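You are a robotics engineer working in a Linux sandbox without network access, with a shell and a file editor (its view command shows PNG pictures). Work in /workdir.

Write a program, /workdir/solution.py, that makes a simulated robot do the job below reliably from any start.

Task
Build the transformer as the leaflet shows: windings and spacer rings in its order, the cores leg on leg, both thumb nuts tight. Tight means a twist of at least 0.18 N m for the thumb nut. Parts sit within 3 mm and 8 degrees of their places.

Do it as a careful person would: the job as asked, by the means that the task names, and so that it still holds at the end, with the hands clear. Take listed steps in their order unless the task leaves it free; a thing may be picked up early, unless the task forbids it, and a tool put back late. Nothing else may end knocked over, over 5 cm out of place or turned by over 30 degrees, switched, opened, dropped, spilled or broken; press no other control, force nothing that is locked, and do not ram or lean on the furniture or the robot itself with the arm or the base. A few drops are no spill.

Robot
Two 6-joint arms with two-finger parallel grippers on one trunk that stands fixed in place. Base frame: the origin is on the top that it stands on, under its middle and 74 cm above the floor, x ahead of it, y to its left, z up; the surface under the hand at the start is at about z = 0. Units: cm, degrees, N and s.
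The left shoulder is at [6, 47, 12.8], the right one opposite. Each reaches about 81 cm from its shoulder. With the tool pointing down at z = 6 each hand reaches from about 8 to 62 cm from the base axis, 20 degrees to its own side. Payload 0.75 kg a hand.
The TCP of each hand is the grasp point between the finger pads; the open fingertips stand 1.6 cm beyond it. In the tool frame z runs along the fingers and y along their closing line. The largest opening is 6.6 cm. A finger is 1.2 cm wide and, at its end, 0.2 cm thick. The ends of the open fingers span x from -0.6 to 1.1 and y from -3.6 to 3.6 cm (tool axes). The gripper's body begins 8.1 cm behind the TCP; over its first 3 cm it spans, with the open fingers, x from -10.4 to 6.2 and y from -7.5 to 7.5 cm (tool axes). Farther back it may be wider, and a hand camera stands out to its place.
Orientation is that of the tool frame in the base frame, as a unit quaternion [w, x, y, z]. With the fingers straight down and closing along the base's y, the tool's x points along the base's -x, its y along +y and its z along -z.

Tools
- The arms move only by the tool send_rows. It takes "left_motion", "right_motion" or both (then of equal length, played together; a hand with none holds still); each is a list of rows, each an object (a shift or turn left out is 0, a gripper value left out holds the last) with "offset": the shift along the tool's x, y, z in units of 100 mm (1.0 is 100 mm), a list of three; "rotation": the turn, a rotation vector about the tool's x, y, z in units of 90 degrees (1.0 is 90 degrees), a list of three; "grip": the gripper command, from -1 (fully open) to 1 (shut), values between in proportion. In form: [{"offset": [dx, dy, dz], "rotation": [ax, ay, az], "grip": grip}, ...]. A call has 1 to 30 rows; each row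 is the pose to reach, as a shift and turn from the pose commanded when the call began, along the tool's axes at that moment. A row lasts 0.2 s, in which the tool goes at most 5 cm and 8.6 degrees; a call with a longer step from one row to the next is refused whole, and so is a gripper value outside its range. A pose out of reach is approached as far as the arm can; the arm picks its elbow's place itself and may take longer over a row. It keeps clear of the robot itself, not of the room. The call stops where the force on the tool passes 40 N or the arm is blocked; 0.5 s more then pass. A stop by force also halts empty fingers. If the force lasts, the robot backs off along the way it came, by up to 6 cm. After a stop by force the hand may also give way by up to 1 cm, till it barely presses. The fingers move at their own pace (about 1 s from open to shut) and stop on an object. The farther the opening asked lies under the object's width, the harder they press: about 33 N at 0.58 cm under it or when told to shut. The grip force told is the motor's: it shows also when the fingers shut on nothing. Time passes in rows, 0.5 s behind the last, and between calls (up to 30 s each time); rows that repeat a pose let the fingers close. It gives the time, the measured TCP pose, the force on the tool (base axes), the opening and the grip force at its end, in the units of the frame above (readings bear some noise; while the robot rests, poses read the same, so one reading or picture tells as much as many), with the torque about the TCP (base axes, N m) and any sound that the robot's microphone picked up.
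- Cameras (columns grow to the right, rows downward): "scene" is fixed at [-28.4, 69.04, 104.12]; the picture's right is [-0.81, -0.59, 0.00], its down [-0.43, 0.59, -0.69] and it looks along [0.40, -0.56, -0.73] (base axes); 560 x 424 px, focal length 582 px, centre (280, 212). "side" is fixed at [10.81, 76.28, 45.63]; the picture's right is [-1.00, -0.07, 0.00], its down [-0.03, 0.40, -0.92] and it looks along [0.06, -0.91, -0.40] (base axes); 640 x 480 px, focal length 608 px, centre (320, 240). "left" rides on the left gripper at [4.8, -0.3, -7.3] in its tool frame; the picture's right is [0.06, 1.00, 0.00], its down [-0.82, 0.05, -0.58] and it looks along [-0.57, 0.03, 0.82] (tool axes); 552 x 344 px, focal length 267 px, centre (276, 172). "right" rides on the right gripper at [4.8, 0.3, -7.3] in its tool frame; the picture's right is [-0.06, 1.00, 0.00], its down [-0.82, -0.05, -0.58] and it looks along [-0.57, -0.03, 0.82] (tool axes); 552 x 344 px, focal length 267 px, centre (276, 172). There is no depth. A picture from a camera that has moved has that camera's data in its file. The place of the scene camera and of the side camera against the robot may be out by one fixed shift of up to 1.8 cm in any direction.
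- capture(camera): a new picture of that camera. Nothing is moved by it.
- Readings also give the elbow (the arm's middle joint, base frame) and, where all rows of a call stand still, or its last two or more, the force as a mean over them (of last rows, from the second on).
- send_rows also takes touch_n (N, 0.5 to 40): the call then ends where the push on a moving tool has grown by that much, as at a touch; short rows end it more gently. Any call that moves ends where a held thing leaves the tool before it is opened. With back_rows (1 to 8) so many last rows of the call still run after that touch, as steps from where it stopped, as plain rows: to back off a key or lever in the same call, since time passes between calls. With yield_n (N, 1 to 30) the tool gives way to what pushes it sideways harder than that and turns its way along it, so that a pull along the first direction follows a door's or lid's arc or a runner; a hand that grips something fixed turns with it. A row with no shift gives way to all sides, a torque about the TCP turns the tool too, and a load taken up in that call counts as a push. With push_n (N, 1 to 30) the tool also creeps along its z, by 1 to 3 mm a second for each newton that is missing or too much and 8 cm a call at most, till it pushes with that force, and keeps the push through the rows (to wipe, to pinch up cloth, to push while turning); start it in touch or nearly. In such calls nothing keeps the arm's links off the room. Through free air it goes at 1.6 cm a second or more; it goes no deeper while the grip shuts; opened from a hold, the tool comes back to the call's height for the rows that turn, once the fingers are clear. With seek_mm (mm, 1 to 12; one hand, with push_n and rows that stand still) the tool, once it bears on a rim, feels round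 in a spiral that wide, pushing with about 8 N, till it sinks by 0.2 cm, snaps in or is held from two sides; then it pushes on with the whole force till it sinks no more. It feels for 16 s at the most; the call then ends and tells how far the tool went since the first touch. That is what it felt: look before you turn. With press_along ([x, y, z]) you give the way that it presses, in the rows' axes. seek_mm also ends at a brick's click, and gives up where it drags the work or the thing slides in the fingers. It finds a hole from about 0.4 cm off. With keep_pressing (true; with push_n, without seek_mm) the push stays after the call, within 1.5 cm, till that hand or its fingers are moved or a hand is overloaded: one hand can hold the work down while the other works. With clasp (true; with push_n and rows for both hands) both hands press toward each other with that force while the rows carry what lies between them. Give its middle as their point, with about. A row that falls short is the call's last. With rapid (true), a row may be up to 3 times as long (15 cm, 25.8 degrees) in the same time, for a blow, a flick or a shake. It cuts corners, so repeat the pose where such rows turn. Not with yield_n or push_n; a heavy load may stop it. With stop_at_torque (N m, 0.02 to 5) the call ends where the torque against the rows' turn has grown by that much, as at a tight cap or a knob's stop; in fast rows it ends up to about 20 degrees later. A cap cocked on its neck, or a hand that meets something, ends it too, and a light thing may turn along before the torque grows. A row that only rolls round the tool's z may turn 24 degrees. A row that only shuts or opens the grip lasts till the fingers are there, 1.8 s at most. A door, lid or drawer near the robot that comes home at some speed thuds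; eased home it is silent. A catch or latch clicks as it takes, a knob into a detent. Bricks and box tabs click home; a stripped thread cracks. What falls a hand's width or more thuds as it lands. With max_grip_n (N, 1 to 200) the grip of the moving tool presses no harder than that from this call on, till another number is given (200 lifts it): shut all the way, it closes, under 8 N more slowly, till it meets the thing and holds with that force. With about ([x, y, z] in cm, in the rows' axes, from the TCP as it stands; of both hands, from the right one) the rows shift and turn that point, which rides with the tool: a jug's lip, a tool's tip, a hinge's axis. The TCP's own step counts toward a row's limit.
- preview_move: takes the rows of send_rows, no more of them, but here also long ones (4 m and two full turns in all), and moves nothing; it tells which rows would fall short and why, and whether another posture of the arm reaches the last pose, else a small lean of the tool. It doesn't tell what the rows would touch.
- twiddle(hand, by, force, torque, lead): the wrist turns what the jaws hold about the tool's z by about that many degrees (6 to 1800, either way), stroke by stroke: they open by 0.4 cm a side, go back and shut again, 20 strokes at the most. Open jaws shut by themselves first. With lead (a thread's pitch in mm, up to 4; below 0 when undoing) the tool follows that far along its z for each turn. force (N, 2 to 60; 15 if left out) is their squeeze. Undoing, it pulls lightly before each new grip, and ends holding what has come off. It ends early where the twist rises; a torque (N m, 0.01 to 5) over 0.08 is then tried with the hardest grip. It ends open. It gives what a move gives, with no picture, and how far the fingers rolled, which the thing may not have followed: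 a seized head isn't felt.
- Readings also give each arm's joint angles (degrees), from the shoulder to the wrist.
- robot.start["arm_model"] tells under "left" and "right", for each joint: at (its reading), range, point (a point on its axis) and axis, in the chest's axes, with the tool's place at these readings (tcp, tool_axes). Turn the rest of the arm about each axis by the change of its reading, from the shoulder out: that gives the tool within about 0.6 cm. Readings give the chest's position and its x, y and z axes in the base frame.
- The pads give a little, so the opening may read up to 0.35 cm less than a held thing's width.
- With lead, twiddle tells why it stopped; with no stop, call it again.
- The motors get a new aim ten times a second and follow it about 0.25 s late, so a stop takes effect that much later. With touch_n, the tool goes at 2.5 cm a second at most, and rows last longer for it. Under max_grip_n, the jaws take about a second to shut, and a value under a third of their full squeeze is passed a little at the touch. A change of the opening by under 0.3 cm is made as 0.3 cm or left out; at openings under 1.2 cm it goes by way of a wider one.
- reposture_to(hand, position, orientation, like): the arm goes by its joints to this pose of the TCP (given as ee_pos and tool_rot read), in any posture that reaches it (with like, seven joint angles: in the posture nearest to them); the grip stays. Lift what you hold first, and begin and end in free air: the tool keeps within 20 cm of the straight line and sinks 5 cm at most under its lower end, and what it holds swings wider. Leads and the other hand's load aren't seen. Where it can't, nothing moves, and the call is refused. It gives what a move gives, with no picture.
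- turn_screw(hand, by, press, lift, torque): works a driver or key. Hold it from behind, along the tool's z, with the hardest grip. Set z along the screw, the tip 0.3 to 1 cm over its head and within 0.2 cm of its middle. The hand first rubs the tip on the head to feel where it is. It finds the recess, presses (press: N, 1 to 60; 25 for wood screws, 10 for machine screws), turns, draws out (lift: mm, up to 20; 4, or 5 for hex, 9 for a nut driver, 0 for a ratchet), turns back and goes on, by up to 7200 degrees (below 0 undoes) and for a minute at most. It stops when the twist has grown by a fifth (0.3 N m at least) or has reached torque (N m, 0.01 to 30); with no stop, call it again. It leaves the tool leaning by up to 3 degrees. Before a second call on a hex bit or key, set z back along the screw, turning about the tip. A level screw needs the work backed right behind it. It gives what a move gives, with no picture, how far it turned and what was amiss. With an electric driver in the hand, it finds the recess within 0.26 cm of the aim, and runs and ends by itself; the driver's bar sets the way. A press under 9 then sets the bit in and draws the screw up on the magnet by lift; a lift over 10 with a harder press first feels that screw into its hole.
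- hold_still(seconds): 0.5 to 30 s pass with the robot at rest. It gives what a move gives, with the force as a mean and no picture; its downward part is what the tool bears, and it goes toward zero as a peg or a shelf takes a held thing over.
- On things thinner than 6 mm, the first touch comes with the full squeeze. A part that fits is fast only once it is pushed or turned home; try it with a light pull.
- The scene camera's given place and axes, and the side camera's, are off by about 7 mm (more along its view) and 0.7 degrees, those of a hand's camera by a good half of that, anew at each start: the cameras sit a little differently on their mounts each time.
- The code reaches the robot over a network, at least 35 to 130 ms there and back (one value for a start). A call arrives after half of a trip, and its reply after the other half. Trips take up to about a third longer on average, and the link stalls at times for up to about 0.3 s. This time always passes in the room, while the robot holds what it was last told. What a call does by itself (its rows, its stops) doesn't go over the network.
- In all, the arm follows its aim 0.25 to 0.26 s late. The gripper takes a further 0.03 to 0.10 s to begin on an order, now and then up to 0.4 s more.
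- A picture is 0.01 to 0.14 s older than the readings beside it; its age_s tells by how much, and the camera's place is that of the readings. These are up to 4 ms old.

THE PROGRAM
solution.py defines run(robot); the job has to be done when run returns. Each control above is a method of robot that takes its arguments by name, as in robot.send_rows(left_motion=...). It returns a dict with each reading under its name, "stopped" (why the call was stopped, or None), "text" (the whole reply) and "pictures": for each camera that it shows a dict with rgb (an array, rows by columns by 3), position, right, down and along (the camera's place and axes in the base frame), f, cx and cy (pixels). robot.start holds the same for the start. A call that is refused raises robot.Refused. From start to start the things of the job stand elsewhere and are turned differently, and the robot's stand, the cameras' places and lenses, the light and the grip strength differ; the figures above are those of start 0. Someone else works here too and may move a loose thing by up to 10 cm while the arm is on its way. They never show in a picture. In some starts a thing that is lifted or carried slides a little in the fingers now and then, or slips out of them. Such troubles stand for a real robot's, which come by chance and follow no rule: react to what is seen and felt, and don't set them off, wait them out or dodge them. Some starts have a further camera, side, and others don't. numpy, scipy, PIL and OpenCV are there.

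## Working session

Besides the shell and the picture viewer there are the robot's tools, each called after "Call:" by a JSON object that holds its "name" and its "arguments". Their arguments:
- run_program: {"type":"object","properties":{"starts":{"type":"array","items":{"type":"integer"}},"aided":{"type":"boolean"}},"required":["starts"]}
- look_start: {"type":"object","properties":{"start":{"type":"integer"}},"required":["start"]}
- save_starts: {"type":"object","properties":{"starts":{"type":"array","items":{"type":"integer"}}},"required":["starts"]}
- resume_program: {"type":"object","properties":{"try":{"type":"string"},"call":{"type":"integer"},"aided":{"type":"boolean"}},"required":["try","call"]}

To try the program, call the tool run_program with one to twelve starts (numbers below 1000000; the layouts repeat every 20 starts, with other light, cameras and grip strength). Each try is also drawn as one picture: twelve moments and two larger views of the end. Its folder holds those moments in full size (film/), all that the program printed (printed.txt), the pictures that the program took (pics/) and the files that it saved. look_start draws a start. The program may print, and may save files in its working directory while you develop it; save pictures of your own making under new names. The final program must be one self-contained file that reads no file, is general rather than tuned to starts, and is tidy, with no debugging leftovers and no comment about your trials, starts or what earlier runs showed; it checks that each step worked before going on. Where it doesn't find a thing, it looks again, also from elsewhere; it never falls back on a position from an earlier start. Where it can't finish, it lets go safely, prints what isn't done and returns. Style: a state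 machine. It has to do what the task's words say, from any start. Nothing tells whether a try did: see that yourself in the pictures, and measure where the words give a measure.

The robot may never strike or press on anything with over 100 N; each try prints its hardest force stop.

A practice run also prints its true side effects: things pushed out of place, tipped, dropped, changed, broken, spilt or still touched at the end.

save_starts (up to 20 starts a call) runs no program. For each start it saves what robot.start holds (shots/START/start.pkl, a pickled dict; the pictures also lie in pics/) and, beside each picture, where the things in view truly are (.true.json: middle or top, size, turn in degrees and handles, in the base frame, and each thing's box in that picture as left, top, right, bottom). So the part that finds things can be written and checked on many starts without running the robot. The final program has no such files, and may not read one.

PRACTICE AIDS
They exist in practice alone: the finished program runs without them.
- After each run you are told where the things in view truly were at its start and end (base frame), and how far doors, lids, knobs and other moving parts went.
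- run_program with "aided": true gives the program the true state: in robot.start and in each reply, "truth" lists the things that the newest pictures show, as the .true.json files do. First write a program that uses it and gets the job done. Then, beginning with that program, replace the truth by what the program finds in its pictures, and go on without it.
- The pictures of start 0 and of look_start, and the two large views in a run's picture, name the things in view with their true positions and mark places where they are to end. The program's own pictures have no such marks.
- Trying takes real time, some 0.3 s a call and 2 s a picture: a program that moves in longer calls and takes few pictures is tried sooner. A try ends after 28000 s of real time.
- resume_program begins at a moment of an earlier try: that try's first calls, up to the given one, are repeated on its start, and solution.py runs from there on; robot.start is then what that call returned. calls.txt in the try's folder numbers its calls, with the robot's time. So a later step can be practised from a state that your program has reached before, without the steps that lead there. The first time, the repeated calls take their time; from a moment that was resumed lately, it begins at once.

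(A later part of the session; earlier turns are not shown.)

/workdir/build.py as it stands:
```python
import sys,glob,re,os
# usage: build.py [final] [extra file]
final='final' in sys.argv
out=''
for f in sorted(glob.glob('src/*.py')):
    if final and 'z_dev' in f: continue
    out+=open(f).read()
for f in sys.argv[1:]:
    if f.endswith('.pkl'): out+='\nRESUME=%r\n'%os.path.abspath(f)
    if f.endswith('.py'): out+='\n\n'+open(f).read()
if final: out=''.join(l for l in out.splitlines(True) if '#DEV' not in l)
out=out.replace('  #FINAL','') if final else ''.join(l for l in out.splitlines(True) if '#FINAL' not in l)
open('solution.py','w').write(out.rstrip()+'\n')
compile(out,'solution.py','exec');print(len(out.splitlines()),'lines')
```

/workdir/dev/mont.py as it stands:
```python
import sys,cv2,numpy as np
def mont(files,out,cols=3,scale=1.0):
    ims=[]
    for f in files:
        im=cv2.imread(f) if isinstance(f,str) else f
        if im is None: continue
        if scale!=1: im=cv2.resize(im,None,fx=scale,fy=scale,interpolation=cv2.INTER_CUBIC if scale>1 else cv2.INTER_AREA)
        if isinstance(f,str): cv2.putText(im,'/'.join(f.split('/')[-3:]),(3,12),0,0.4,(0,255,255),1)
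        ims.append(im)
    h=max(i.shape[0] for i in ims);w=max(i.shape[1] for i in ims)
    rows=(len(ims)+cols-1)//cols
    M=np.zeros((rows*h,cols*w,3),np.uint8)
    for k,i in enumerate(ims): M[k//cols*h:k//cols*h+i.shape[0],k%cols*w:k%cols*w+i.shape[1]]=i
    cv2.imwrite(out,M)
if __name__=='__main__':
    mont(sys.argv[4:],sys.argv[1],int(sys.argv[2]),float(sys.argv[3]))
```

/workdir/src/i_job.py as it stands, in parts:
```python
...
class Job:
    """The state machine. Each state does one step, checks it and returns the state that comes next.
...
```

```bash
cd /workdir && cat src/d_eye.py src/f_find.py
```

```text
# ---------------------------------------------------------------- seeing with a hand camera

FINGER = np.array([[1.576, 1.781, -2.0], [0.847, 0.183, TIP_Z], [0.847, -0.015, TIP_Z],
                   [-0.134, -0.015, TIP_Z], [-1.459, 0.356, -2.0]])
Edges = collections.namedtuple('Edges', 'points pixels normals weights')
Fit = collections.namedtuple('Fit', 'pose information support amount')


def camera_pose(picture):
    u, _, vt = np.linalg.svd(np.c_[picture['right'], picture['down'], picture['along']])
    return pose(u @ vt, picture['position'])


def finger_outline(side, width):
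    return (FINGER + [0, width / 2, 0]) * [1, side, 1]


class View:
    """A picture from a hand camera, with the state of its arm."""

    def __init__(self, picture, arm):
        self.arm, self.q, self.width = arm, arm.q, arm.width
        self.rgb, self.f = picture['rgb'], picture['f']
        self.centre = np.array([picture['cx'], picture['cy']]) - 0.5
        self.image = cv2.GaussianBlur(self.rgb.astype(np.float32), (0, 0), 0.6)
        self.hidden = np.zeros(self.rgb.shape[:2], np.uint8)

    @property
    def camera(self):
        return self.arm.true_pose(self.q) @ self.arm.mount

    def among(self, scene):
        """Shapes with their poses in the base frame, as they stand in the camera's."""
        eye = inv(self.camera)
        return [(shape, eye @ place) for shape, place in scene]

    def hide_fingers(self):
        drop = 60 if self.width > 6.2 else 30
        for side in (-1, 1):
            outer, *tip, inner = self.project(apply(inv(self.arm.finger_mount), finger_outline(side, self.width)))
            outer = tip[0] + (outer - tip[0]) * drop / (outer[1] - tip[0][1])
            inner = tip[2] + (inner - tip[2]) * 300 / (inner[1] - tip[2][1])
            corners = [outer, *tip, inner, inner + (side * 900, 0), outer + (side * 900, 0)]
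            cv2.fillPoly(self.hidden, [np.rint(corners).astype(np.int32)], 1)
        self.hidden = cv2.dilate(self.hidden, np.ones((3, 3), np.uint8))
        return self

    def project(self, points):
        return points[..., :2] / np.maximum(points[..., 2:], 0.1) * self.f + self.centre

    def rays(self, pixels):
        return np.c_[(pixels - self.centre) / self.f, np.ones(len(pixels))]

    def on_level(self, pixels, z):
        camera = self.camera
        rays = self.rays(np.atleast_2d(pixels)) @ camera[:3, :3].T
        return camera[:3, 3] + rays * ((z - camera[2, 3]) / np.minimum(rays[:, 2:], -0.05))

    def shows(self, pixels):
        rows, columns = self.hidden.shape
        u, v = np.rint(pixels[..., 0]).astype(int), np.rint(pixels[..., 1]).astype(int)
        inside = (u >= 1) & (u < columns - 1) & (v >= 1) & (v < rows - 1)
        return inside & (self.hidden[v * inside, u * inside] == 0)

    def normals(self, T, points, tangents):
        """Pixels of edge points, the edges' normals there and their foreshortening."""
        seen = apply(T, points)
        pixels = self.project(seen)
        along = self.project(seen + 0.01 * tangents @ T[:3, :3].T) - pixels
        length = np.linalg.norm(along, axis=1) + 1e-9
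        return pixels, np.c_[along[:, 1], -along[:, 0]] / length[:, None], length * seen[:, 2] / self.f * 100

    def edges(self, shape, T, others=(), gap=2.5):
        """The edge points of a shape at T (camera frame) that nothing hides, and how much each counts."""
        points, tangents = shape.edges(inv(T)[:3, 3])
        pixels, normals, length = self.normals(T, points, tangents)
        depth = apply(T, points)[:, 2]
        keep = (depth > 1) & (length > 0.25) & self.shows(pixels + gap * normals) & self.shows(pixels - gap * normals)
        points, pixels, normals, length, depth = [a[keep] for a in (points, pixels, normals, length, depth)]
        across = np.array([-gap, -0.15, 0, 0.15, gap])
        rays = self.rays((pixels + across[:, None, None] * normals).reshape(-1, 2))
        reach, met = [a.reshape(5, -1) for a in shape.cast(T, rays)]
        keep = (reach[2] > depth - 0.03) & (met[0] == met[1]) & (met[3] == met[4]) & (met[1] + met[3] > 0)
        for other, at in others:
            keep &= (other.cast(at, rays)[0].reshape(5, -1)[::2] > depth - 0.25).all(0)
        outline = (met[1] != met[3])[keep]
        points, pixels, normals, length, depth = [a[keep] for a in (points, pixels, normals, length, depth)]
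        between = pixels[None] - pixels[:, None]
        along = np.abs(between[..., 0] * normals[:, None, 1] - between[..., 1] * normals[:, None, 0])
        beside = np.abs((between * normals[:, None]).sum(2))
        crowded = ((along < 0.6 * shape.step * self.f / depth) & (beside > 0.7) & (beside < 3)
                   & (np.abs(normals @ normals.T) > 0.8)).any(1)
        weights = np.where(outline, np.where(crowded, 0.7, 1.0), np.where(crowded, 0.05, 0.4)) * length
        return Edges(points, pixels, normals, weights)

    def steps(self, pixels, normals, reach):
        """Where the colour steps along each normal, and how strongly."""
        s = np.arange(-reach - 1, reach + 1.01, 0.5)
        aside = np.array([-1.2, 0, 1.2])[None, :, None, None] * np.c_[-normals[:, 1], normals[:, 0]][:, None, None]
        grid = pixels[:, None, None] + s[None, None, :, None] * normals[:, None, None] + aside
        profile = sample(self.image, grid.reshape(-1, len(s), 2)).reshape(len(pixels), 3, len(s), 3).mean(1)
        slope = np.linalg.norm(profile[:, 2:] - profile[:, :-2], axis=2)
        a, b, c = slope[:, :-2], slope[:, 1:-1], slope[:, 2:]
        peak = (b >= a) & (b > c)
        place = s[2:-2] + np.where(peak, 0.25 * (a - c) / np.minimum(a - 2 * b + c, -1e-6), 0)
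        return place, np.where(peak, b / np.sqrt(profile[:, 2:-2].mean(2) + 20), 0)

    def pull(self, T, start, spread, edges, reach):
        """Moves T so that the edge points lie on colour steps, held back towards start by spread."""
        points, pixels, normals, weights = edges
        place, strength = self.steps(pixels, normals, reach)
        merit = strength ** 2 / (strength ** 2 + 0.25) * (strength > 0.2)
        merit *= np.sqrt(strength / (strength.max(1, keepdims=True) + 1e-9))
        each = np.arange(len(points))
        for softness in reach * np.array([0.6, 0.4, 0.3, 0.25]):
            seen = apply(T, points)
            gaps = place - ((self.project(seen) - pixels) * normals).sum(1)[:, None]
            scores = merit / (1 + (gaps / softness) ** 2) ** 2
            best = scores.argmax(1)
            gap, weight = gaps[each, best], 4 * scores[each, best] * weights
            slope = np.c_[normals, -(normals * seen[:, :2]).sum(1) / seen[:, 2]] * (self.f / seen[:, 2:]) @ T[:3, :3]
            J = np.c_[slope, np.cross(points, slope)]
            information = J.T @ (J * weight[:, None])
            T = T @ twist(np.linalg.solve(information + spread, J.T @ (weight * gap) + spread @ untwist(inv(T) @ start)))
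        found = (np.abs(gap) < 1) & (weight > 0)
        return Fit(T, information, weights[found].sum() / weights.sum(), weights.sum())

    def fit(self, shape, T, spread, others=(), reaches=(6, 3.5, 2.5, 2)):
        """Fits a shape's edges to the picture, beginning at T (camera frame)."""
        fit = Fit(T, np.zeros((6, 6)), 0.0, 0.0)
        for reach in reaches:
            edges = self.edges(shape, fit.pose, others)
            if len(edges.points) < 8:
                return fit._replace(support=0.0, amount=0.0)
            fit = self.pull(fit.pose, T, spread, edges, reach)
        return fit

    def colours(self):
        """How much each pixel looks like each material, judged against the bench's own colour."""
        r, g, b = np.log(self.image / self.arm.bench_colour + 0.03).transpose(2, 0, 1)
        light, warm = np.maximum(r, np.maximum(g, b)), r - b
        hue, vivid = (r - g) / np.maximum(warm, 0.2), ramp(warm, 0.33, 0.58)
        tint = cv2.blur(warm, (3, 3))
        bench = ramp(np.abs(tint), 0.08, 0.045) * ramp(light, -0.75, -0.6) * ramp(light, 0.55, 0.4)
        return {
            'yellow': vivid * ramp(hue, 0.34, 0.26),
            'brass': vivid * ramp(hue, 0.41, 0.35),
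            'copper': vivid * ramp(hue, 0.33, 0.39) * ramp(hue, 0.72, 0.62),
            'red': vivid * ramp(hue, 0.65, 0.78) * ramp(light, -0.45, -0.2),
            'brown': ramp(r - g, 0.12, 0.24) * ramp(light, 0.1, -0.1) * ramp(hue, 0.4, 0.55),
            'dark': ramp(2.5 * np.clip(tint, 0, 0.1) - light, 0.25, 0.55) * ramp(r - g, 0.24, 0.14),
            'white': ramp(np.minimum(r, b), -0.1, 0.7) * (1 - vivid),
            'steel': ramp(light, -0.25, 0.1) * (1 - bench) * (1 - vivid),
            'plain': 1 - vivid,
            'light': light,
            'bench': bench}

    def covered(self, shape, T, others=()):
        """A mask of the pixels in which a shape at T would show."""
        mask = np.zeros_like(self.hidden)
        outline = self.project(apply(T, shape.points))
        low = np.clip(outline.min(0) - 2, 0, mask.shape[::-1]).astype(int)
        high = np.clip(outline.max(0) + 3, low, mask.shape[::-1]).astype(int)
        pixels = np.mgrid[low[0]:high[0], low[1]:high[1]].reshape(2, -1).T
        depths = [body.cast(at, self.rays(pixels))[0] for body, at in [(shape, T), *others]]
        mask[pixels[:, 1], pixels[:, 0]] = (depths[0] < np.inf) & (depths[0] == np.min(depths, axis=0))
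        return mask

    def mean(self, colour, mask):
        chosen = (mask > 0) & (self.hidden == 0)
        return float(self.colours[colour][chosen].sum() / (chosen.sum() + 3))

    def grain(self):
        """Direction of the colour steps at each pixel, as a doubled angle."""
        image = cv2.GaussianBlur(self.image, (0, 0), 1.1)
        dx, dy = cv2.Sobel(image, cv2.CV_32F, 1, 0) / 8, cv2.Sobel(image, cv2.CV_32F, 0, 1) / 8
        xx, xy, yy = (dx * dx).sum(2), (dx * dy).sum(2), (dy * dy).sum(2)
        return np.dstack([xx - yy, 2 * xy]) * ((1 - self.hidden) / (xx + yy + 0.3 * (image.mean(2) + 20)))[..., None]

    def match(self, shape, T, others=()):
        """How well the picture's grain follows a shape's edges, for the direction of edge that it follows least."""
        _, pixels, normals, weights = self.edges(shape, T, others)
        if len(pixels) < 8:
            return 0.0
        a, b = normals.T
        along = (sample(self.grain, pixels[None])[0] * np.c_[a * a - b * b, 2 * a * b]).sum(1)
        shares = weights * (np.c_[np.cos(np.arange(8) * math.pi / 8), np.sin(np.arange(8) * math.pi / 8)] @ normals.T) ** 4
        return float((shares @ along / (shares.sum(1) + 0.5)).min())

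    def slide(self, shape, starts, reach, others=()):
        """Slides a shape across the picture from each start to where its edges match; best matches first."""
        field, size, found = np.pad(self.grain, ((reach, reach), (reach, reach), (0, 0))), 2 * reach + 1, []
        for T in starts:
            edges, score = self.edges(shape, T, others), np.zeros((size, size))
            for (u, v), (a, b), weight in zip(np.rint(edges.pixels).astype(int), edges.normals, edges.weights):
                score += field[v:v + size, u:u + size] @ (weight * np.array([a * a - b * b, 2 * a * b], np.float32))
            if len(edges.points) >= 10:
                v, u = np.unravel_index(score.argmax(), score.shape)
                by = np.array([u - reach, v - reach, 0]) * apply(T, edges.points)[:, 2].mean() / self.f
                found.append((score.max() / (edges.weights.sum() + 10), shifted(T, by)))
        return [T for _, T in sorted(found, key=lambda item: -item[0])] or list(starts)


def sample(image, pixels):
    return cv2.remap(image, pixels.astype(np.float32), None, cv2.INTER_LINEAR, borderMode=cv2.BORDER_REPLICATE)


def ramp(values, zero, one):
    return np.clip((values - zero) / (one - zero), 0, 1)


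def grown(mask, by):
    disc = cv2.getStructuringElement(cv2.MORPH_ELLIPSE, (2 * abs(by) + 1,) * 2)
    return (cv2.dilate if by > 0 else cv2.erode)(mask.astype(np.uint8), disc)


def find_mount(views):
    """Finds where the camera really sits on the hand, from the outline of the open fingers."""
    view = copy.copy(views[0])
    view.image = np.median([v.image for v in views], axis=0)
    points, tangents = [], []
    for side in (-1, 1):
        corners = finger_outline(side, view.width)
        for a, b, shares in ((0, 1, np.linspace(0, 0.94, 20)), (2, 3, np.linspace(0.2, 0.8, 8)),
                             (3, 4, np.linspace(0.06, 1, 20))):
            points.append(corners[a] + np.outer(shares, corners[b] - corners[a]))
            tangents.append(np.tile((corners[a] - corners[b]) * side, (len(shares), 1)))
    points, tangents, T = np.vstack(points), np.vstack(tangents), inv(view.arm.finger_mount)
    normals = view.normals(T, points, tangents)[1]
    shifts = np.array(list(itertools.product(*[np.arange(-r, r + 0.01, 0.1) for r in (1, 1, 2)])))
    pixels = view.project(apply(T, points)[None] + shifts[:, None])
    light = np.log(cv2.GaussianBlur(view.image.mean(2), (0, 0), 1.5) + 10)
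    contrast = np.clip(sample(light, pixels + 2.5 * normals) - sample(light, pixels - 2.5 * normals), -0.6, 0.6)
    fit = start = Fit(shifted(T, shifts[contrast.mean(1).argmax()]), None, 0, 0)
    for reach in (5, 3, 2, 2):
        pixels, normals, _ = view.normals(fit.pose, points, tangents)
        edges = Edges(points, pixels, normals, view.shows(pixels + (0, 4)) * 1.0)
        fit = view.pull(fit.pose, start.pose, info(0.3, 0.3, 0.3, 0.25, 0.25, 0.25), edges, reach)
    if fit.support < 0.7:
        raise Trouble('the %s camera does not see its own fingers' % view.arm.side)
    return inv(fit.pose)


# ---------------------------------------------------------------- finding things on the bench

CELL = 0.2
BENCH_X, BENCH_Y = np.arange(-12, 68, CELL), np.arange(-66, 56, CELL)
GRID = np.stack(np.meshgrid(BENCH_X, BENCH_Y, indexing='ij'), -1)
Sighting = collections.namedtuple('Sighting', 'score shape view fit')


def from_above(view, image, z):
    """An image laid onto the bench's grid at height z, and where that is seen well."""
    camera = view.camera
    lens = np.array([[view.f, 0, view.centre[0]], [0, view.f, view.centre[1]], [0, 0, 1]])
    corner = np.array([BENCH_X[0], BENCH_Y[0], z]) - camera[:3, 3]
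    warp = lens @ camera[:3, :3].T @ np.c_[[0, CELL, 0], [CELL, 0, 0], corner]
    top, seen = [cv2.warpPerspective(a, warp, GRID.shape[1::-1], flags=cv2.WARP_INVERSE_MAP | cv2.INTER_LINEAR)
                 for a in (image, 1 - view.hidden)]
    steep = (BENCH_X[:, None] - camera[0, 3]) ** 2 + (BENCH_Y - camera[1, 3]) ** 2 < (1.3 * corner[2]) ** 2
    return top, (seen > 0) & steep


def stencil(inside, around, yaw):
    """A filter on the bench's grid: the mean inside a thing less the mean around it."""
    x, y = np.mgrid[-38:39, -38:39] * CELL
    x, y = np.abs(x * math.cos(yaw) + y * math.sin(yaw)), np.abs(y * math.cos(yaw) - x * math.sin(yaw))
    inner, outer = inside(x, y), around(x, y)
    return (inner / inner.sum() - outer / outer.sum()).astype(np.float32)


def peaks(view, likeness, z, inside, around, yaws, least):
    """Places where a picture is more alike inside a stencil than around it, best first."""
    top, seen = from_above(view, likeness, z)
    if not seen.any():
        return []
    j, i, columns, rows = cv2.boundingRect(seen.astype(np.uint8))
    window = np.s_[i:i + rows, j:j + columns]
    top = (top * seen)[window]
    scores = [cv2.filter2D(top, -1, stencil(inside, around, yaw), borderType=cv2.BORDER_CONSTANT) for yaw in yaws]
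    best, turn = np.max(scores, axis=0), np.argmax(scores, axis=0)
    found = np.argwhere((best > least) & (best == cv2.dilate(best, np.ones((15, 15), np.uint8))))
    return sorted([(best[a, b], pose(rot_z(yaws[turn[a, b]]), (*GRID[window][a, b], 0))) for a, b in found],
                  key=lambda peak: -peak[0])


def within(x, y, length, width):
    return (x < length) & (y < width)


def base_guesses(view):
    """The base gives itself away by the thin dark frame of its pocket."""
    light = np.log(view.image.mean(2) + 10)
    grooves = np.clip(cv2.morphologyEx(light, cv2.MORPH_BLACKHAT, np.ones((11, 11), np.uint8)), 0, 0.8) / 0.8
    return peaks(view, grooves, 1.05, lambda x, y: within(x, y, 3.5, 1.6) & ~within(x, y, 3.0, 1.1),
                 lambda x, y: within(x, y, 2.5, 0.7) | within(x, y, 4.8, 3.0) & ~within(x, y, 4.0, 2.1),
                 np.arange(0, 180, 7.5) * DEG, 0.25)


def sight_base(view, guess):
    """Fits the base in a picture whose camera may still be some degrees off."""
    start = view.slide(BASE, [inv(view.camera) @ guess], 8)[0]
    fits = [view.fit(BASE, start @ pose(rot_y(a * DEG) @ rot_x(b * DEG)), info(1, 1, 2, 5, 5, 6), reaches=(8, 5, 3, 2, 2))
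            for a, b in ((0, 0), (4, 0), (-4, 0), (0, 4), (0, -4))]
    fit = max(fits, key=lambda f: f.support)
    return Sighting(fit.support * min(1.0, fit.amount / 120), BASE, view, fit)


def find_base(views):
    """All good sightings of the base in these pictures, best first."""
    guesses = sorted([(score, view, guess) for view in views for score, guess in base_guesses(view)],
                     key=lambda item: -item[0])
    found = sorted([sight_base(view, guess) for _, view, guess in guesses[:10]], key=lambda s: -s.score)
    return [s for s in found if s.score > 0.87 and apart(seen_at(s), seen_at(found[0])) < 9]


def sight_assembly(view, body, guesses, reach, others):
    """Fits the base and what is built on it, sliding it by up to reach pixels from the best guess."""
    starts = view.slide(body, [inv(view.camera) @ T for T in guesses], reach, others)[:3]
    if reach > 30:
        starts = view.slide(body, [T @ pose(rot_z(turn * DEG)) for T in starts for turn in (0, -5, 5)], 15, others)[:3]
    fits = [view.fit(body, T, info(0.5, 0.5, 0.3, 0.4, 0.4, 3), others, (5, 3, 2.5, 2)) for T in starts]
    fit = max(fits, key=lambda f: f.support)
    return Sighting(fit.support * min(1.0, fit.amount / 50), body, view, fit)


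def seen_at(sighting):
    return sighting.view.camera @ sighting.fit.pose


def levelled(T, z=0.0):
    return pose(rot_z(yaw_of(T)), (T[0, 3], T[1, 3], z))


def alike(shape, fit, T):
    """The same fit, turned about the shape's own axis as near to T as its symmetry allows."""
    turn = yaw_of(inv(fit.pose) @ T)
    spin = rot_z(turn if shape.is_round else turn - wrap(turn, math.pi))
    return fit._replace(pose=fit.pose @ pose(spin), information=in_axes(fit.information, spin))


def bench_colour(views):
    middle = (GRID[..., 0] > 12) & (GRID[..., 0] < 40) & (np.abs(GRID[..., 1]) < 28)
    tops = [from_above(view, view.image, 0) for view in views]
    return np.median(np.vstack([top[seen & middle] for top, seen in tops]), axis=0)


def judge(view, shape, fit, others=()):
    """Scores a fit by its edges, the colours within and around it, and how much of it is in sight."""
    mask = view.covered(shape, fit.pose, others)
    core = grown(mask, -1) if grown(mask, -1).sum() > 0.3 * mask.sum() else mask
    band = grown(mask, 5) - grown(mask, 2)
    for other, at in others:
        band = band * (1 - view.covered(other, at) * (other.colour in (shape.colour, None)))
    colour = view.mean(shape.colour, core)
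    contrast = ramp(1 - view.mean(shape.colour, band) / (colour + 0.01), 0.1, 0.65)
    if shape.colour == 'dark':
        contrast = max(contrast, ramp(view.mean('light', band) - view.mean('light', core), 0.15, 0.6))
    sight = view.shows(view.project(apply(fit.pose, shape.points))).mean()
    edges = fit.support * ramp(view.match(shape, fit.pose, others), -0.05, 0.55)
    contrast = max(contrast, 0.7 * ramp(edges, 0.55, 0.8))
    return Sighting(float(edges * ramp(colour, 0.1, 0.55) * contrast * ramp(sight, 0.2, 0.85)), shape, view, fit)


def sight_part(view, shape, guess, turn, reach, others=()):
    """Fits a part that lies as guess says, but for a shift and a turn about the upright of up to turn degrees."""
    eye = inv(view.camera)
    scale = view.f / max((eye @ guess)[2, 3], 5)
    count = 0 if shape.is_round and lean(guess) < 0.1 else math.ceil(turn * DEG * shape.length * scale / 4)
    starts = [eye @ turned(guess, rot_z(k * turn * DEG / max(count, 1)), shape.middle) for k in range(-count, count + 1)]
    spread = in_axes(info(1, 1, 0.25, 0.6, 0.6, 10) if lean(guess) < 0.1 else info(1, 1, 0.25, 2, 2, 6), guess[:3, :3])
    fits = [view.fit(shape, T, spread, others, (5, 3, 2, 2) if scale > 12 else (4, 2.5, 2))
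            for T in view.slide(shape, starts, round(reach * scale), others)[:2]]
    return max([judge(view, shape, fit, others) for fit in fits], key=lambda s: s.score)


def part_sightings(view, shape, z, may_hold):
    """Everything in a picture that looks like this part, standing at height z in a place that may hold it."""
    wall = shape.width - (shape.bore or -1)
    yaws = [0.0] if shape.is_round else np.arange(0, 180, 60 / shape.length) * DEG
    guesses = peaks(view, view.colours[shape.colour], z + 0.6 * shape.height,
                    lambda x, y: (shape.outside(x, y) < 0) & (shape.outside(x, y) > -wall),
                    lambda x, y: (np.abs(shape.outside(x, y) - 0.9) < 0.5) | (shape.outside(x, y) < -wall - 0.4),
                    yaws, 0.2)
    guesses = [at_height(guess, z) for _, guess in guesses if may_hold(shape, at_height(guess, z))]
    found = [sight_part(view, shape, guess, 10 if shape is BAR else 40, 1.2) for guess in guesses[:6]]
    return [s for s in found if s.score > 0.3]
```

```bash
cd /workdir && cat dev/lib.py dev/tplan.py dev/lg; ls runs/027_start60/s | head -50; ls runs/028_start61/n | wc -l; ls runs/026*/s | head -60
```

```text
import glob,pickle,sys,json,os,time
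sys.path.insert(0,'/workdir/dev')
for f in sorted(glob.glob('/workdir/src/*.py')): exec(compile(open(f).read(),f,'exec'))
from mont import mont
def say(*a): print(*a)
def truth(s):
    T={}
    for f in glob.glob(f'/workdir/shots/{s}/pics/*.true.json'):
        d=json.load(open(f));d=d if isinstance(d,list) else d.get('things',[])
        for t in d:
            T[(t['name'],tuple(t['centre']))]=t
    return list(T.values())
def survey(s):
    L=pickle.load(open(glob.glob(f'/workdir/runs/01[67]_start{s}/log.pkl')[0],'rb'))
    class Rb: start=L[0]
    arms={k:Arm(Rb,k) for k in('left','right')};V=[]
    for k,A in arms.items():
        W=[];M=[]
        for e in L[1:]:
            if e['side']==k: A.read(e['reply']);W.append(View(e['p'],A));M.append(inv(A.reading)@camera_pose(e['p']))
        A.mount=M[0]@twist(np.mean([untwist(inv(M[0])@m) for m in M],0));A.mount=find_mount(W)
        V+=[v.hide_fingers() for v in W]
    return list(arms.values()),V
def calibrated(s):
    f=f'/workdir/dev/cal{s}.pkl';arms,V=survey(s)
    for a in arms: a.bench_colour=bench_colour([v for v in V if v.arm is a])
    if os.path.exists(f):
        E,B=pickle.load(open(f,'rb'))
        for a,e in zip(arms,E):a.errors=e
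        return arms,V,B
    F=find_base(V);C=Calibration(arms);m=C.new_mark(levelled(seen_at(F[0])))
    for x in F: C.add(x.view,BASE,alike(BASE,x.fit,inv(x.view.camera)@C.marks[m]),m)
    C.solve(3,1e4);C.solve(4)
    pickle.dump(([a.errors for a in arms],C.marks[m]),open(f,'wb'));return arms,V,C.marks[m]
NAMES={'coil former':FORMER,'copper winding':COPPER,'taped winding':TAPED,'red winding':RED,'spacer ring':SPACER,'thumb nut':NUT,'clamp bar':BAR}
def true_parts(s):
    out=[]
    for t in truth(s):
        sh=(UPPER_CORE if t['tilt']>90 else LOWER_CORE) if t['name']=='ferrite core' else NAMES.get(t['name'])
        if sh: out.append((sh,pose(rot_z(t['yaw']*DEG),[*t['centre'][:2],1.4 if sh in(RED,SPACER) else 0])))
    return out

def noted(f):
    v,items,T=load(f);v.image=cv2.GaussianBlur(v.rgb.astype(np.float32),(0,0),.6);return v,items,T
def state(d,name,k=-1):
    fs=sorted(glob.glob(f'/workdir/runs/{d}*/s/*{name}*'),key=lambda f:int(re.findall(r'\d+',os.path.basename(f))[0]));return load(fs[k])[0]
import re
def pic_view(f,arm,width=6.6):
    p=json.load(open(f[:-4]+'.json'));p['rgb']=cv2.imread(f)[:,:,::-1].copy()
    S=pickle.load(open('/workdir/shots/1/start.pkl','rb'))
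    class Rb: start=S
    M=inv(Arm(Rb,arm.side).reading)@camera_pose(S['pictures'][arm.side])
    arm.note(camera_pose(p)@inv(M));arm.width=width;return View(p,arm).hide_fingers()
Arm.failures=[];Arm.blocked=False
exec(open('/workdir/dev/lib.py').read())
def upgrade(job):
    for k,v in dict(decoys=[],slack=[],twists=[],rolled=0.,leeway=0).items():
        if not hasattr(job,k): setattr(job,k,v)
    for t in job.things:
        if not hasattr(t,'inspected'): t.inspected=False
    return job
def stocked(d):
    f='/workdir/dev/stocked_%s.pkl'%d
    if os.path.exists(f): return load(f)
    fs=sorted([f for f in glob.glob(f'/workdir/runs/{d}/s/*.pkl') if '_' not in os.path.basename(f)],key=lambda f:int(os.path.basename(f)[:-4]))
    job=upgrade(load(fs[-1])[0]);t0=time.process_time();job.stock();print('stock %.0fs'%(time.process_time()-t0));job.views=[];dump(job,f);return job
def play(job):
    job.built=[]
    while len(job.built)<11:
        t0=time.process_time();sh=job.shape
        for t in job.things: t.take_as(sh)
        things=[t for t in job.things if t.shape is sh]
        least = min(quarters(thing.shape, thing.place) for thing in things)
        things = [thing for thing in things if quarters(thing.shape, thing.place) == least]
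        if sh is NUT and len(things)==2: things=job.pair_nuts(things)
        plan,job.thing=min([(job.plan_for(t),t) for t in things],key=lambda o:o[0].cost)
        if plan is NO_PLAN: print(' ',sh.name,'NO PLAN',job.thing.middle);job.things.remove(job.thing);job.built.append((sh,job.seat));continue
        g=plan.grip;t1=time.process_time()-t0
        print('  %-15s %-5s cost %4.1f pitch %3.0f'%(sh.name,g.arm.side,plan.cost,pitch_of(g.hold)/DEG),'' if plan.direct else 'RELAY',g.opening,job.thing.middle[:2],'' if plan.direct else plan.landing[:2,3],'%.1fs'%t1,end=' ')
        job.plan=plan;arm=g.arm
        T=job.grasp_pose();arm.q=arm.joints_for(parking(arm));t0=time.process_time()
        try:
            job.map_without(None);p=way(job.bench,arm,backed(T,LOOK_BACK),hand_points(7),HIGH)
            job.map_without(job.thing);job.held=inv(g.hold);job.seen_base=job.base
            arm.q=arm.joints_for(leaned(arm,shifted(T,UP*LOW)))
            goal=leaned(arm,job.tool_over(HOLDS[sh].entry+1.8)) if plan.direct else leaned(arm,shifted(plan.landing@g.hold,UP*2))
            p=way(job.bench,arm,goal,np.vstack([hand_points(round(g.width)),apply(job.held,body_points(sh))]),LOW)
            print('way %.1fs'%(time.process_time()-t0),' '.join('%.0f'%apply(T,job.foot)[2] for T in p[::2]))
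        except Trouble as e: print('TROUBLE',e)
        job.held=None
        if plan.direct: job.things.remove(job.thing);job.built.append((sh,job.seat))
        else: job.update(Thing(sh,plan.landing@pose(rot_y(0))) if lean(plan.landing)<.1 else Thing(sh,levelled(plan.landing)))
if __name__=='__main__':
  for d in sys.argv[1:]:
    job=stocked(d);print(d,'base',job.base[:2,3],yaw_of(job.base)/DEG);play(job)
#!/bin/bash
# dev/lg RUN [pattern]
grep -v -E '^   s |joints allow a turn' runs/$1/log.txt | grep -E "${2:-.}" | cut -c1-${W:-200}
121_approach.pkl
121_choose.pkl
146_approach.pkl
146_choose.pkl
170_approach.pkl
170_choose.pkl
192_approach.pkl
192_choose.pkl
213_approach.pkl
213_choose.pkl
242_approach.pkl
242_choose.pkl
272_approach.pkl
272_choose.pkl
294_approach.pkl
294_choose.pkl
303_approach.pkl
303_choose.pkl
324_approach.pkl
324_choose.pkl
348_approach.pkl
348_choose.pkl
394_recover.pkl
399_approach.pkl
399_choose.pkl
429_recover.pkl
435_approach.pkl
435_choose.pkl
457_recover.pkl
462_approach.pkl
462_choose.pkl
539_recover.pkl
546_approach.pkl
546_choose.pkl
54_approach.pkl
54_choose.pkl
637_recover.pkl
644_approach.pkl
644_choose.pkl
66_recover.pkl
698_recover.pkl
703_approach.pkl
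703_choose.pkl
74_approach.pkl
74_choose.pkl
775_recover.pkl
780_approach.pkl
780_choose.pkl
83_recover.pkl
85_search.pkl
0
runs/026_start40/s:
105_approach.pkl
105_choose.pkl
136_approach.pkl
136_choose.pkl
167_approach.pkl
167_choose.pkl
198_approach.pkl
198_choose.pkl
206_recover.pkl
214_approach.pkl
214_choose.pkl
214_recover.pkl
216_recover.pkl
216_search.pkl
217_recover.pkl
217_search.pkl
218_recover.pkl
218_search.pkl
219_recover.pkl
219_search.pkl
220_recover.pkl
220_search.pkl
221_recover.pkl
221_search.pkl
222_search.pkl
54_approach.pkl
54_choose.pkl
79_approach.pkl
79_choose.pkl

runs/026_start44/s:
106_approach.pkl
106_choose.pkl
135_approach.pkl
135_choose.pkl
161_approach.pkl
161_choose.pkl
171_recover.pkl
173_search.pkl
179_approach.pkl
179_choose.pkl
187_recover.pkl
190_recover.pkl
191_search.pkl
229_approach.pkl
229_choose.pkl
232_recover.pkl
234_search.pkl
240_approach.pkl
240_choose.pkl
243_recover.pkl
245_search.pkl
251_approach.pkl
251_choose.pkl
254_recover.pkl
256_search.pkl
262_approach.pkl
262_choose.pkl
265_recover.pkl
```

```bash
cd /workdir && cp solution.py /tmp/sol028.py && python3 build.py && diff /tmp/sol028.py solution.py && echo same; mkdir -p src_bak6 && cp src/* src_bak6/; cat src/e_calib.py; cat dev/show.py dev/zoom.py dev/mont.py dev/tlost.py; for d in runs/027*; do echo $d $(ls $d/n | wc -l) $(ls $d/s | wc -l); done; ls shots/6 shots/6/pics
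```

```text
2440 lines
same


# ---------------------------------------------------------------- calibration

class Calibration:
    """Finds the arms' errors from pictures of things that stand level and still.

    For each arm: six joint offsets, four joints' sag, and how the camera's mount is
    shifted along the fingers and tilted about their tips.
    """

    SPREAD = np.r_[np.array([1.0, 1.2, 1.2, 4.0, 2.5, 3.5, 0.06, 0.06, 0.08, 0.08]) * DEG, 0.15, 0.35 * DEG, 0.35 * DEG]

    def __init__(self, arms):
        self.arms, self.marks, self.sightings = arms, [], []

    def new_mark(self, place):
        self.marks.append(place)
        return len(self.marks) - 1

    def add(self, sighting, mark):
        """Books a sighting, trusting it no more than the arm's readings and the shape's sizes deserve."""
        view = sighting.view
        fit = alike(sighting.shape, sighting.fit, inv(view.camera) @ self.marks[mark])
        ray = -inv(fit.pose)[:3, 3]
        size, tilt = (0.002, 0.1) if sighting.shape is BASE else (0.02, 3.0)
        modes = [np.r_[size * ray, 0, 0, 0]]
        for axis in np.eye(3):
            modes += [np.r_[0.04 * axis, 0, 0, 0], np.r_[np.cross(axis, ray), axis] * 0.08 * DEG,
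                      np.r_[0, 0, 0, axis] * tilt * DEG]
        noise = np.array(modes).T @ np.array(modes)
        information = fit.information @ np.linalg.inv(np.eye(6) + noise @ fit.information)
        self.sightings.append((view.arm, view.q, fit.pose, information, mark))

    def solve(self, rounds, tolerance=12.0):
        each = len(self.SPREAD)
        first_mark = each * len(self.arms)
        for _ in range(rounds):
            prior = np.r_[np.tile(self.SPREAD, len(self.arms)) ** -2, np.full(3 * len(self.marks), 1e-2)]
            H = np.diag(prior)
            b = -prior * np.r_[np.concatenate([arm.errors for arm in self.arms]), np.zeros(3 * len(self.marks))]
            for arm, q, seen, information, mark in self.sightings:
                place, tool = self.marks[mark], arm.true_pose(q)
                error = untwist(inv(tool @ arm.mount @ seen) @ place)
                joints = arm.chain.jacobian(q + arm.correction(q), place[:3, 3])
                lever = place[:3, 3] - apply(tool, TIPS)
                mount = [np.r_[tool[:3, 2], 0, 0, 0]] + [np.r_[np.cross(axis, lever), axis] for axis in tool[:3, :2].T]
                motions = np.column_stack([joints, (joints * arm.chain.weights(q))[:, 1:5], *mount])
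                J = np.c_[-np.kron(np.eye(2), place[:3, :3].T) @ motions, np.eye(6)[:, [0, 1, 5]]]
                weight = information / (1 + error @ information @ error / tolerance)
                index = np.r_[each * self.arms.index(arm) + np.arange(each), first_mark + 3 * mark + np.arange(3)]
                H[np.ix_(index, index)] += J.T @ weight @ J
                b[index] -= J.T @ weight @ error
            change = np.linalg.solve(H, b)
            for k, arm in enumerate(self.arms):
                arm.errors = arm.errors + change[each * k:each * (k + 1)]
            for k, (x, y, yaw) in enumerate(change[first_mark:].reshape(-1, 3)):
                self.marks[k] = self.marks[k] @ pose(rot_z(yaw), (x, y, 0))
# usage: show.py RUNDIR scale cols n1 n2 ...   (notes drawn)
exec(open('/workdir/dev/lib.py').read())
d=glob.glob('/workdir/runs/'+sys.argv[1]+'*')[0];ims=[]
for k in sys.argv[4:]:
    for f in sorted(glob.glob(f'{d}/n/{int(k):03d}_*' if k.isdigit() else f'{d}/n/*{k}*')):
        v,items,_=noted(f);sc=float(sys.argv[2]);im=draw(v,items,sc,False)[:int(260*sc),int(90*sc):int(462*sc)].copy()
        cv2.putText(im,os.path.basename(f)[:-4],(3,14),0,.5,(0,255,255),1);ims.append(im)
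mont(ims,'/tmp/a.png',int(sys.argv[3]))
# usage: zoom.py RUNDIR scale cols n1 n2 ...   (notes drawn, cropped to 110 px around the item)
exec(open('/workdir/dev/lib.py').read())
d=glob.glob('/workdir/runs/'+sys.argv[1]+'*')[0];ims=[];R=int(os.environ.get('R',60))
for k in sys.argv[4:]:
    for f in sorted(glob.glob(f'{d}/n/{int(k):03d}_*' if k.isdigit() else f'{d}/n/*{k}*')):
        v,items,_=noted(f);sc=float(sys.argv[2]);im=draw(v,items,sc,False);c=v.project(apply(items[0][1],[0,0,items[0][0].height/2]))
        im=cv2.getRectSubPix(im,(int(2*R*sc),int(2*R*sc)),tuple(c*sc));cv2.putText(im,os.path.basename(f)[:-4],(3,14),0,.5,(0,255,255),1);ims.append(im)
mont(ims,'/tmp/a.png',int(sys.argv[3]))
import sys,cv2,numpy as np
def mont(files,out,cols=3,scale=1.0):
    ims=[]
    for f in files:
        im=cv2.imread(f) if isinstance(f,str) else f
        if im is None: continue
        if scale!=1: im=cv2.resize(im,None,fx=scale,fy=scale,interpolation=cv2.INTER_CUBIC if scale>1 else cv2.INTER_AREA)
        if isinstance(f,str): cv2.putText(im,'/'.join(f.split('/')[-3:]),(3,12),0,0.4,(0,255,255),1)
        ims.append(im)
    h=max(i.shape[0] for i in ims);w=max(i.shape[1] for i in ims)
    rows=(len(ims)+cols-1)//cols
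    M=np.zeros((rows*h,cols*w,3),np.uint8)
    for k,i in enumerate(ims): M[k//cols*h:k//cols*h+i.shape[0],k%cols*w:k%cols*w+i.shape[1]]=i
    cv2.imwrite(out,M)
if __name__=='__main__':
    mont(sys.argv[4:],sys.argv[1],int(sys.argv[2]),float(sys.argv[3]))
import sys
A=sys.argv[1:];sys.argv=sys.argv[:1]
src=open('/workdir/dev/tplan.py').read().replace("if __name__=='__main__':","if 0:");exec(src)
def case(d,snap,ns,near=None):
    global Plan,Grip
    P,G=Plan,Grip;Plan=Grip=type('Old',(tuple,),{'__new__':lambda c,*a:tuple.__new__(c,a)})
    job=upgrade(load(glob.glob(f'/workdir/runs/{d}/s/{snap}*')[0])[0]);Plan,Grip=P,G;views=[];seenq=set()
    for k in ns:
        v,_,T=noted(glob.glob(f'/workdir/runs/{d}/n/{k:03d}_*')[0])
        if tuple(v.q) not in seenq: seenq.add(tuple(v.q));views.append(v)
    if job.thing is None or job.thing.shape is not job.shape: job.thing=None
    sh=job.shape;print(d,sh.name,len(views),'views');t0=time.process_time()
    scene=job.scene(job.thing);job.map_without(job.thing)
    H=sorted(heaps(views,sh,job.bench,scene),key=lambda h:-h[0]);print(' heaps %.1fs'%(time.process_time()-t0),[(round(float(h[0]),2),h[1].round(1).tolist()) for h in H[:6]])
    best=None
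    for h,spot in H[:3]:
        t0=time.process_time();L=locate(views,sh,spot,scene)
        if L.place is not None: print('  ',spot,'score %.2f credit %.2f'%(L.score,job.bench.credit(sh,L.place)),apply(L.place,sh.middle),'tilt %.0f low %.2f'%(tilt_of(L.place)/DEG,sh.lowest(L.place)),'%.1fs'%(time.process_time()-t0))
        else: print('  ',spot,'nothing %.1fs'%(time.process_time()-t0))
        if L.place is not None and (best is None or L.score>best.score): best=L
    ims=[]
    if best:
        for v in views:
            im=draw(v,[(sh,inv(v.camera)@best.place)],4)
            if im.shape[0]<400 and im.shape[1]<460: ims.append(im)
        job.update(Thing(sh,best.place));t0=time.process_time()
        for it in range(4):
            p=job.plan_for(job.thing)
            if p is NO_PLAN: print('   NO PLAN');break
            print('   plan %.1fs'%(time.process_time()-t0),p.grip.arm.side,'cost %.1f pitch %.0f'%(p.cost,pitch_of(p.grip.hold)/DEG),p.direct,p.grip.width,'pick lean %.0f'%(lean(job.thing.place@p.grip.turn@p.grip.hold)/DEG),'landing',p.landing[:3,3],'tilt %.0f tool lean %.0f'%(tilt_of(p.landing)/DEG,lean(p.landing@p.grip.hold)/DEG))
            if p.direct: break
            job.update(Thing(sh,p.landing if tilt_of(p.landing)>60*DEG else levelled(p.landing)));t0=time.process_time()
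    return ims[:5]
ims=case('026_start45','97_',range(9,26))+case('026_start44',A[0],range(48,67))+case('026_start58',A[1],range(121,125))
mont(ims,'/tmp/a.png',5)
runs/027_start60 281 62
runs/027_start64 200 35
runs/027_start65 132 33
runs/027_start71 78 43
runs/027_start73 123 26
runs/027_start74 119 58
runs/027_start76 197 41
runs/027_start78 130 29
shots/6:
pics
start.pkl

shots/6/pics:
000_left.json
000_left.png
000_left.true.json
000_right.json
000_right.png
000_right.true.json
000_scene.json
000_scene.png
000_scene.true.json
000_side.json
000_side.png
000_side.true.json
```

```bash
cd /workdir && rm -rf runs/02[0-5]_*/n runs/02[0-5]_*/s runs/026_*/s/[0-9][0-9].pkl runs/026_start{40,51,53,54,56}/n && du -sh runs && cat > dev/stop_after_stock.py <<'E'
def _choose(self):
    return self.finish
_choose.__name__ = 'choose'
Job.choose = _choose
E
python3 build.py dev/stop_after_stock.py
```

```text
2.3G	runs
2446 lines
```

Call:
{"name": "run_program", "arguments": {"starts": [66,75]}}

```text
start 66: the program ran to its end; ended at 141 s after 57 calls; force stops 0; side effects: none; picture: runs/029_start66/film.png
truly, at the start (base frame, cm): transformer base middle [28.0, 5.9, 4.4], turned -160.0 degrees; ferrite core middle [44.8, 33.9, 1.6], turned 162.0 degrees; ferrite core middle [23.8, 18.4, 1.6], turned -61.0 degrees; coil former middle [16.4, 26.5, 2.2], turned -147.0 degrees; copper winding middle [34.0, 26.5, 0.7], turned -102.0 degrees; spacer ring middle [28.5, -12.8, 1.6], turned -98.0 degrees; taped winding middle [35.3, 19.1, 0.6], turned -21.0 degrees; spacer ring middle [27.6, -20.0, 1.6], turned -98.0 degrees; red winding middle [35.7, -13.8, 1.8], turned -98.0 degrees; clamp bar middle [8.5, 12.6, 0.5], turned -67.0 degrees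; thumb nut middle [49.6, -20.2, 0.7], turned 53.0 degrees; thumb nut middle [12.8, -4.2, 0.7], turned 150.0 degrees; orange fuse middle [25.9, 44.0, 2.6], turned -90.0 degrees; yellow fuse middle [29.9, 44.0, 2.6], turned -90.0 degrees; control card middle [34.3, 44.0, 3.2], turned -90.0 degrees; short terminal block middle [21.5, 44.0, 2.4], turned -90.0 degrees
truly, at the end (base frame, cm): transformer base middle [28.0, 5.9, 4.4], turned -160.0 degrees; ferrite core middle [44.8, 33.9, 1.6], turned 162.0 degrees; ferrite core middle [23.8, 18.4, 1.6], turned -61.0 degrees; coil former middle [16.4, 26.5, 2.2], turned -147.0 degrees; copper winding middle [34.0, 26.5, 0.7], turned -102.0 degrees; spacer ring middle [28.5, -12.8, 1.6], turned -98.0 degrees; taped winding middle [35.3, 19.1, 0.6], turned -21.0 degrees; spacer ring middle [27.6, -20.0, 1.6], turned -98.0 degrees; red winding middle [35.7, -13.8, 1.8], turned -98.0 degrees; clamp bar middle [8.5, 12.6, 0.5], turned -67.0 degrees; thumb nut middle [49.6, -20.2, 0.7], turned 53.0 degrees; thumb nut middle [12.8, -4.2, 0.7], turned 150.0 degrees; yellow fuse middle [29.9, 44.0, 2.6], turned -90.0 degrees; control card middle [34.3, 44.0, 3.2], turned -90.0 degrees; orange fuse middle [25.9, 44.0, 2.6], turned -90.0 degrees; orange fuse middle [29.9, 50.4, 2.6], turned -90.0 degrees
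Not in place: lower core, coil former, copper winding, spacer ring, taped winding, spacer ring, red winding, upper core, clamp bar, thumb nut, thumb nut

start 75: the program ran to its end; ended at 142 s after 57 calls; force stops 0; side effects: none; picture: runs/029_start75/film.png
truly, at the start (base frame, cm): transformer base middle [26.2, -6.7, 4.4], turned -107.0 degrees; ferrite core middle [27.2, 6.4, 1.6], turned -173.0 degrees; ferrite core middle [29.9, 13.8, 1.6], turned -72.0 degrees; coil former middle [40.0, 3.1, 2.2], turned 85.0 degrees; copper winding middle [11.1, 3.9, 0.7], turned -142.0 degrees; spacer ring middle [29.3, -20.0, 1.6], turned -89.0 degrees; taped winding middle [42.1, 16.3, 0.6], turned 77.0 degrees; spacer ring middle [29.5, -27.2, 1.6], turned -89.0 degrees; red winding middle [36.5, -19.9, 1.8], turned -89.0 degrees; clamp bar middle [24.8, -45.6, 0.5], turned 11.0 degrees; thumb nut middle [36.9, -37.1, 0.7], turned -100.0 degrees; thumb nut middle [39.7, -7.9, 0.7], turned -41.0 degrees; ribbed parts rest middle [33.0, -23.5, 0.7], turned -89.0 degrees; transformer leaflet middle [56.2, -9.0, 13.3], turned -89.0 degrees; orange fuse middle [30.9, 34.0, 2.6], turned -90.0 degrees; control card middle [39.3, 34.0, 3.2], turned -90.0 degrees
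truly, at the end (base frame, cm): transformer base middle [26.2, -6.7, 4.4], turned -107.0 degrees; ferrite core middle [27.2, 6.4, 1.6], turned -173.0 degrees; ferrite core middle [29.9, 13.8, 1.6], turned -72.0 degrees; coil former middle [40.0, 3.1, 2.2], turned 85.0 degrees; copper winding middle [11.1, 3.9, 0.7], turned -142.0 degrees; spacer ring middle [29.3, -20.0, 1.6], turned -89.0 degrees; taped winding middle [42.1, 16.3, 0.6], turned 77.0 degrees; spacer ring middle [29.5, -27.2, 1.6], turned -89.0 degrees; red winding middle [36.5, -19.9, 1.8], turned -89.0 degrees; clamp bar middle [24.8, -45.6, 0.5], turned 11.0 degrees; thumb nut middle [36.9, -37.1, 0.7], turned -100.0 degrees; thumb nut middle [39.7, -7.9, 0.7], turned -41.0 degrees; yellow fuse middle [34.9, 34.0, 2.6], turned -90.0 degrees; orange fuse middle [30.9, 34.0, 2.6], turned -90.0 degrees; control card middle [39.3, 34.0, 3.2], turned -90.0 degrees; long terminal block middle [26.5, 40.4, 2.4], turned -90.0 degrees
Not in place: lower core, coil former, copper winding, spacer ring, taped winding, spacer ring, red winding, upper core, clamp bar, thumb nut, thumb nut
```

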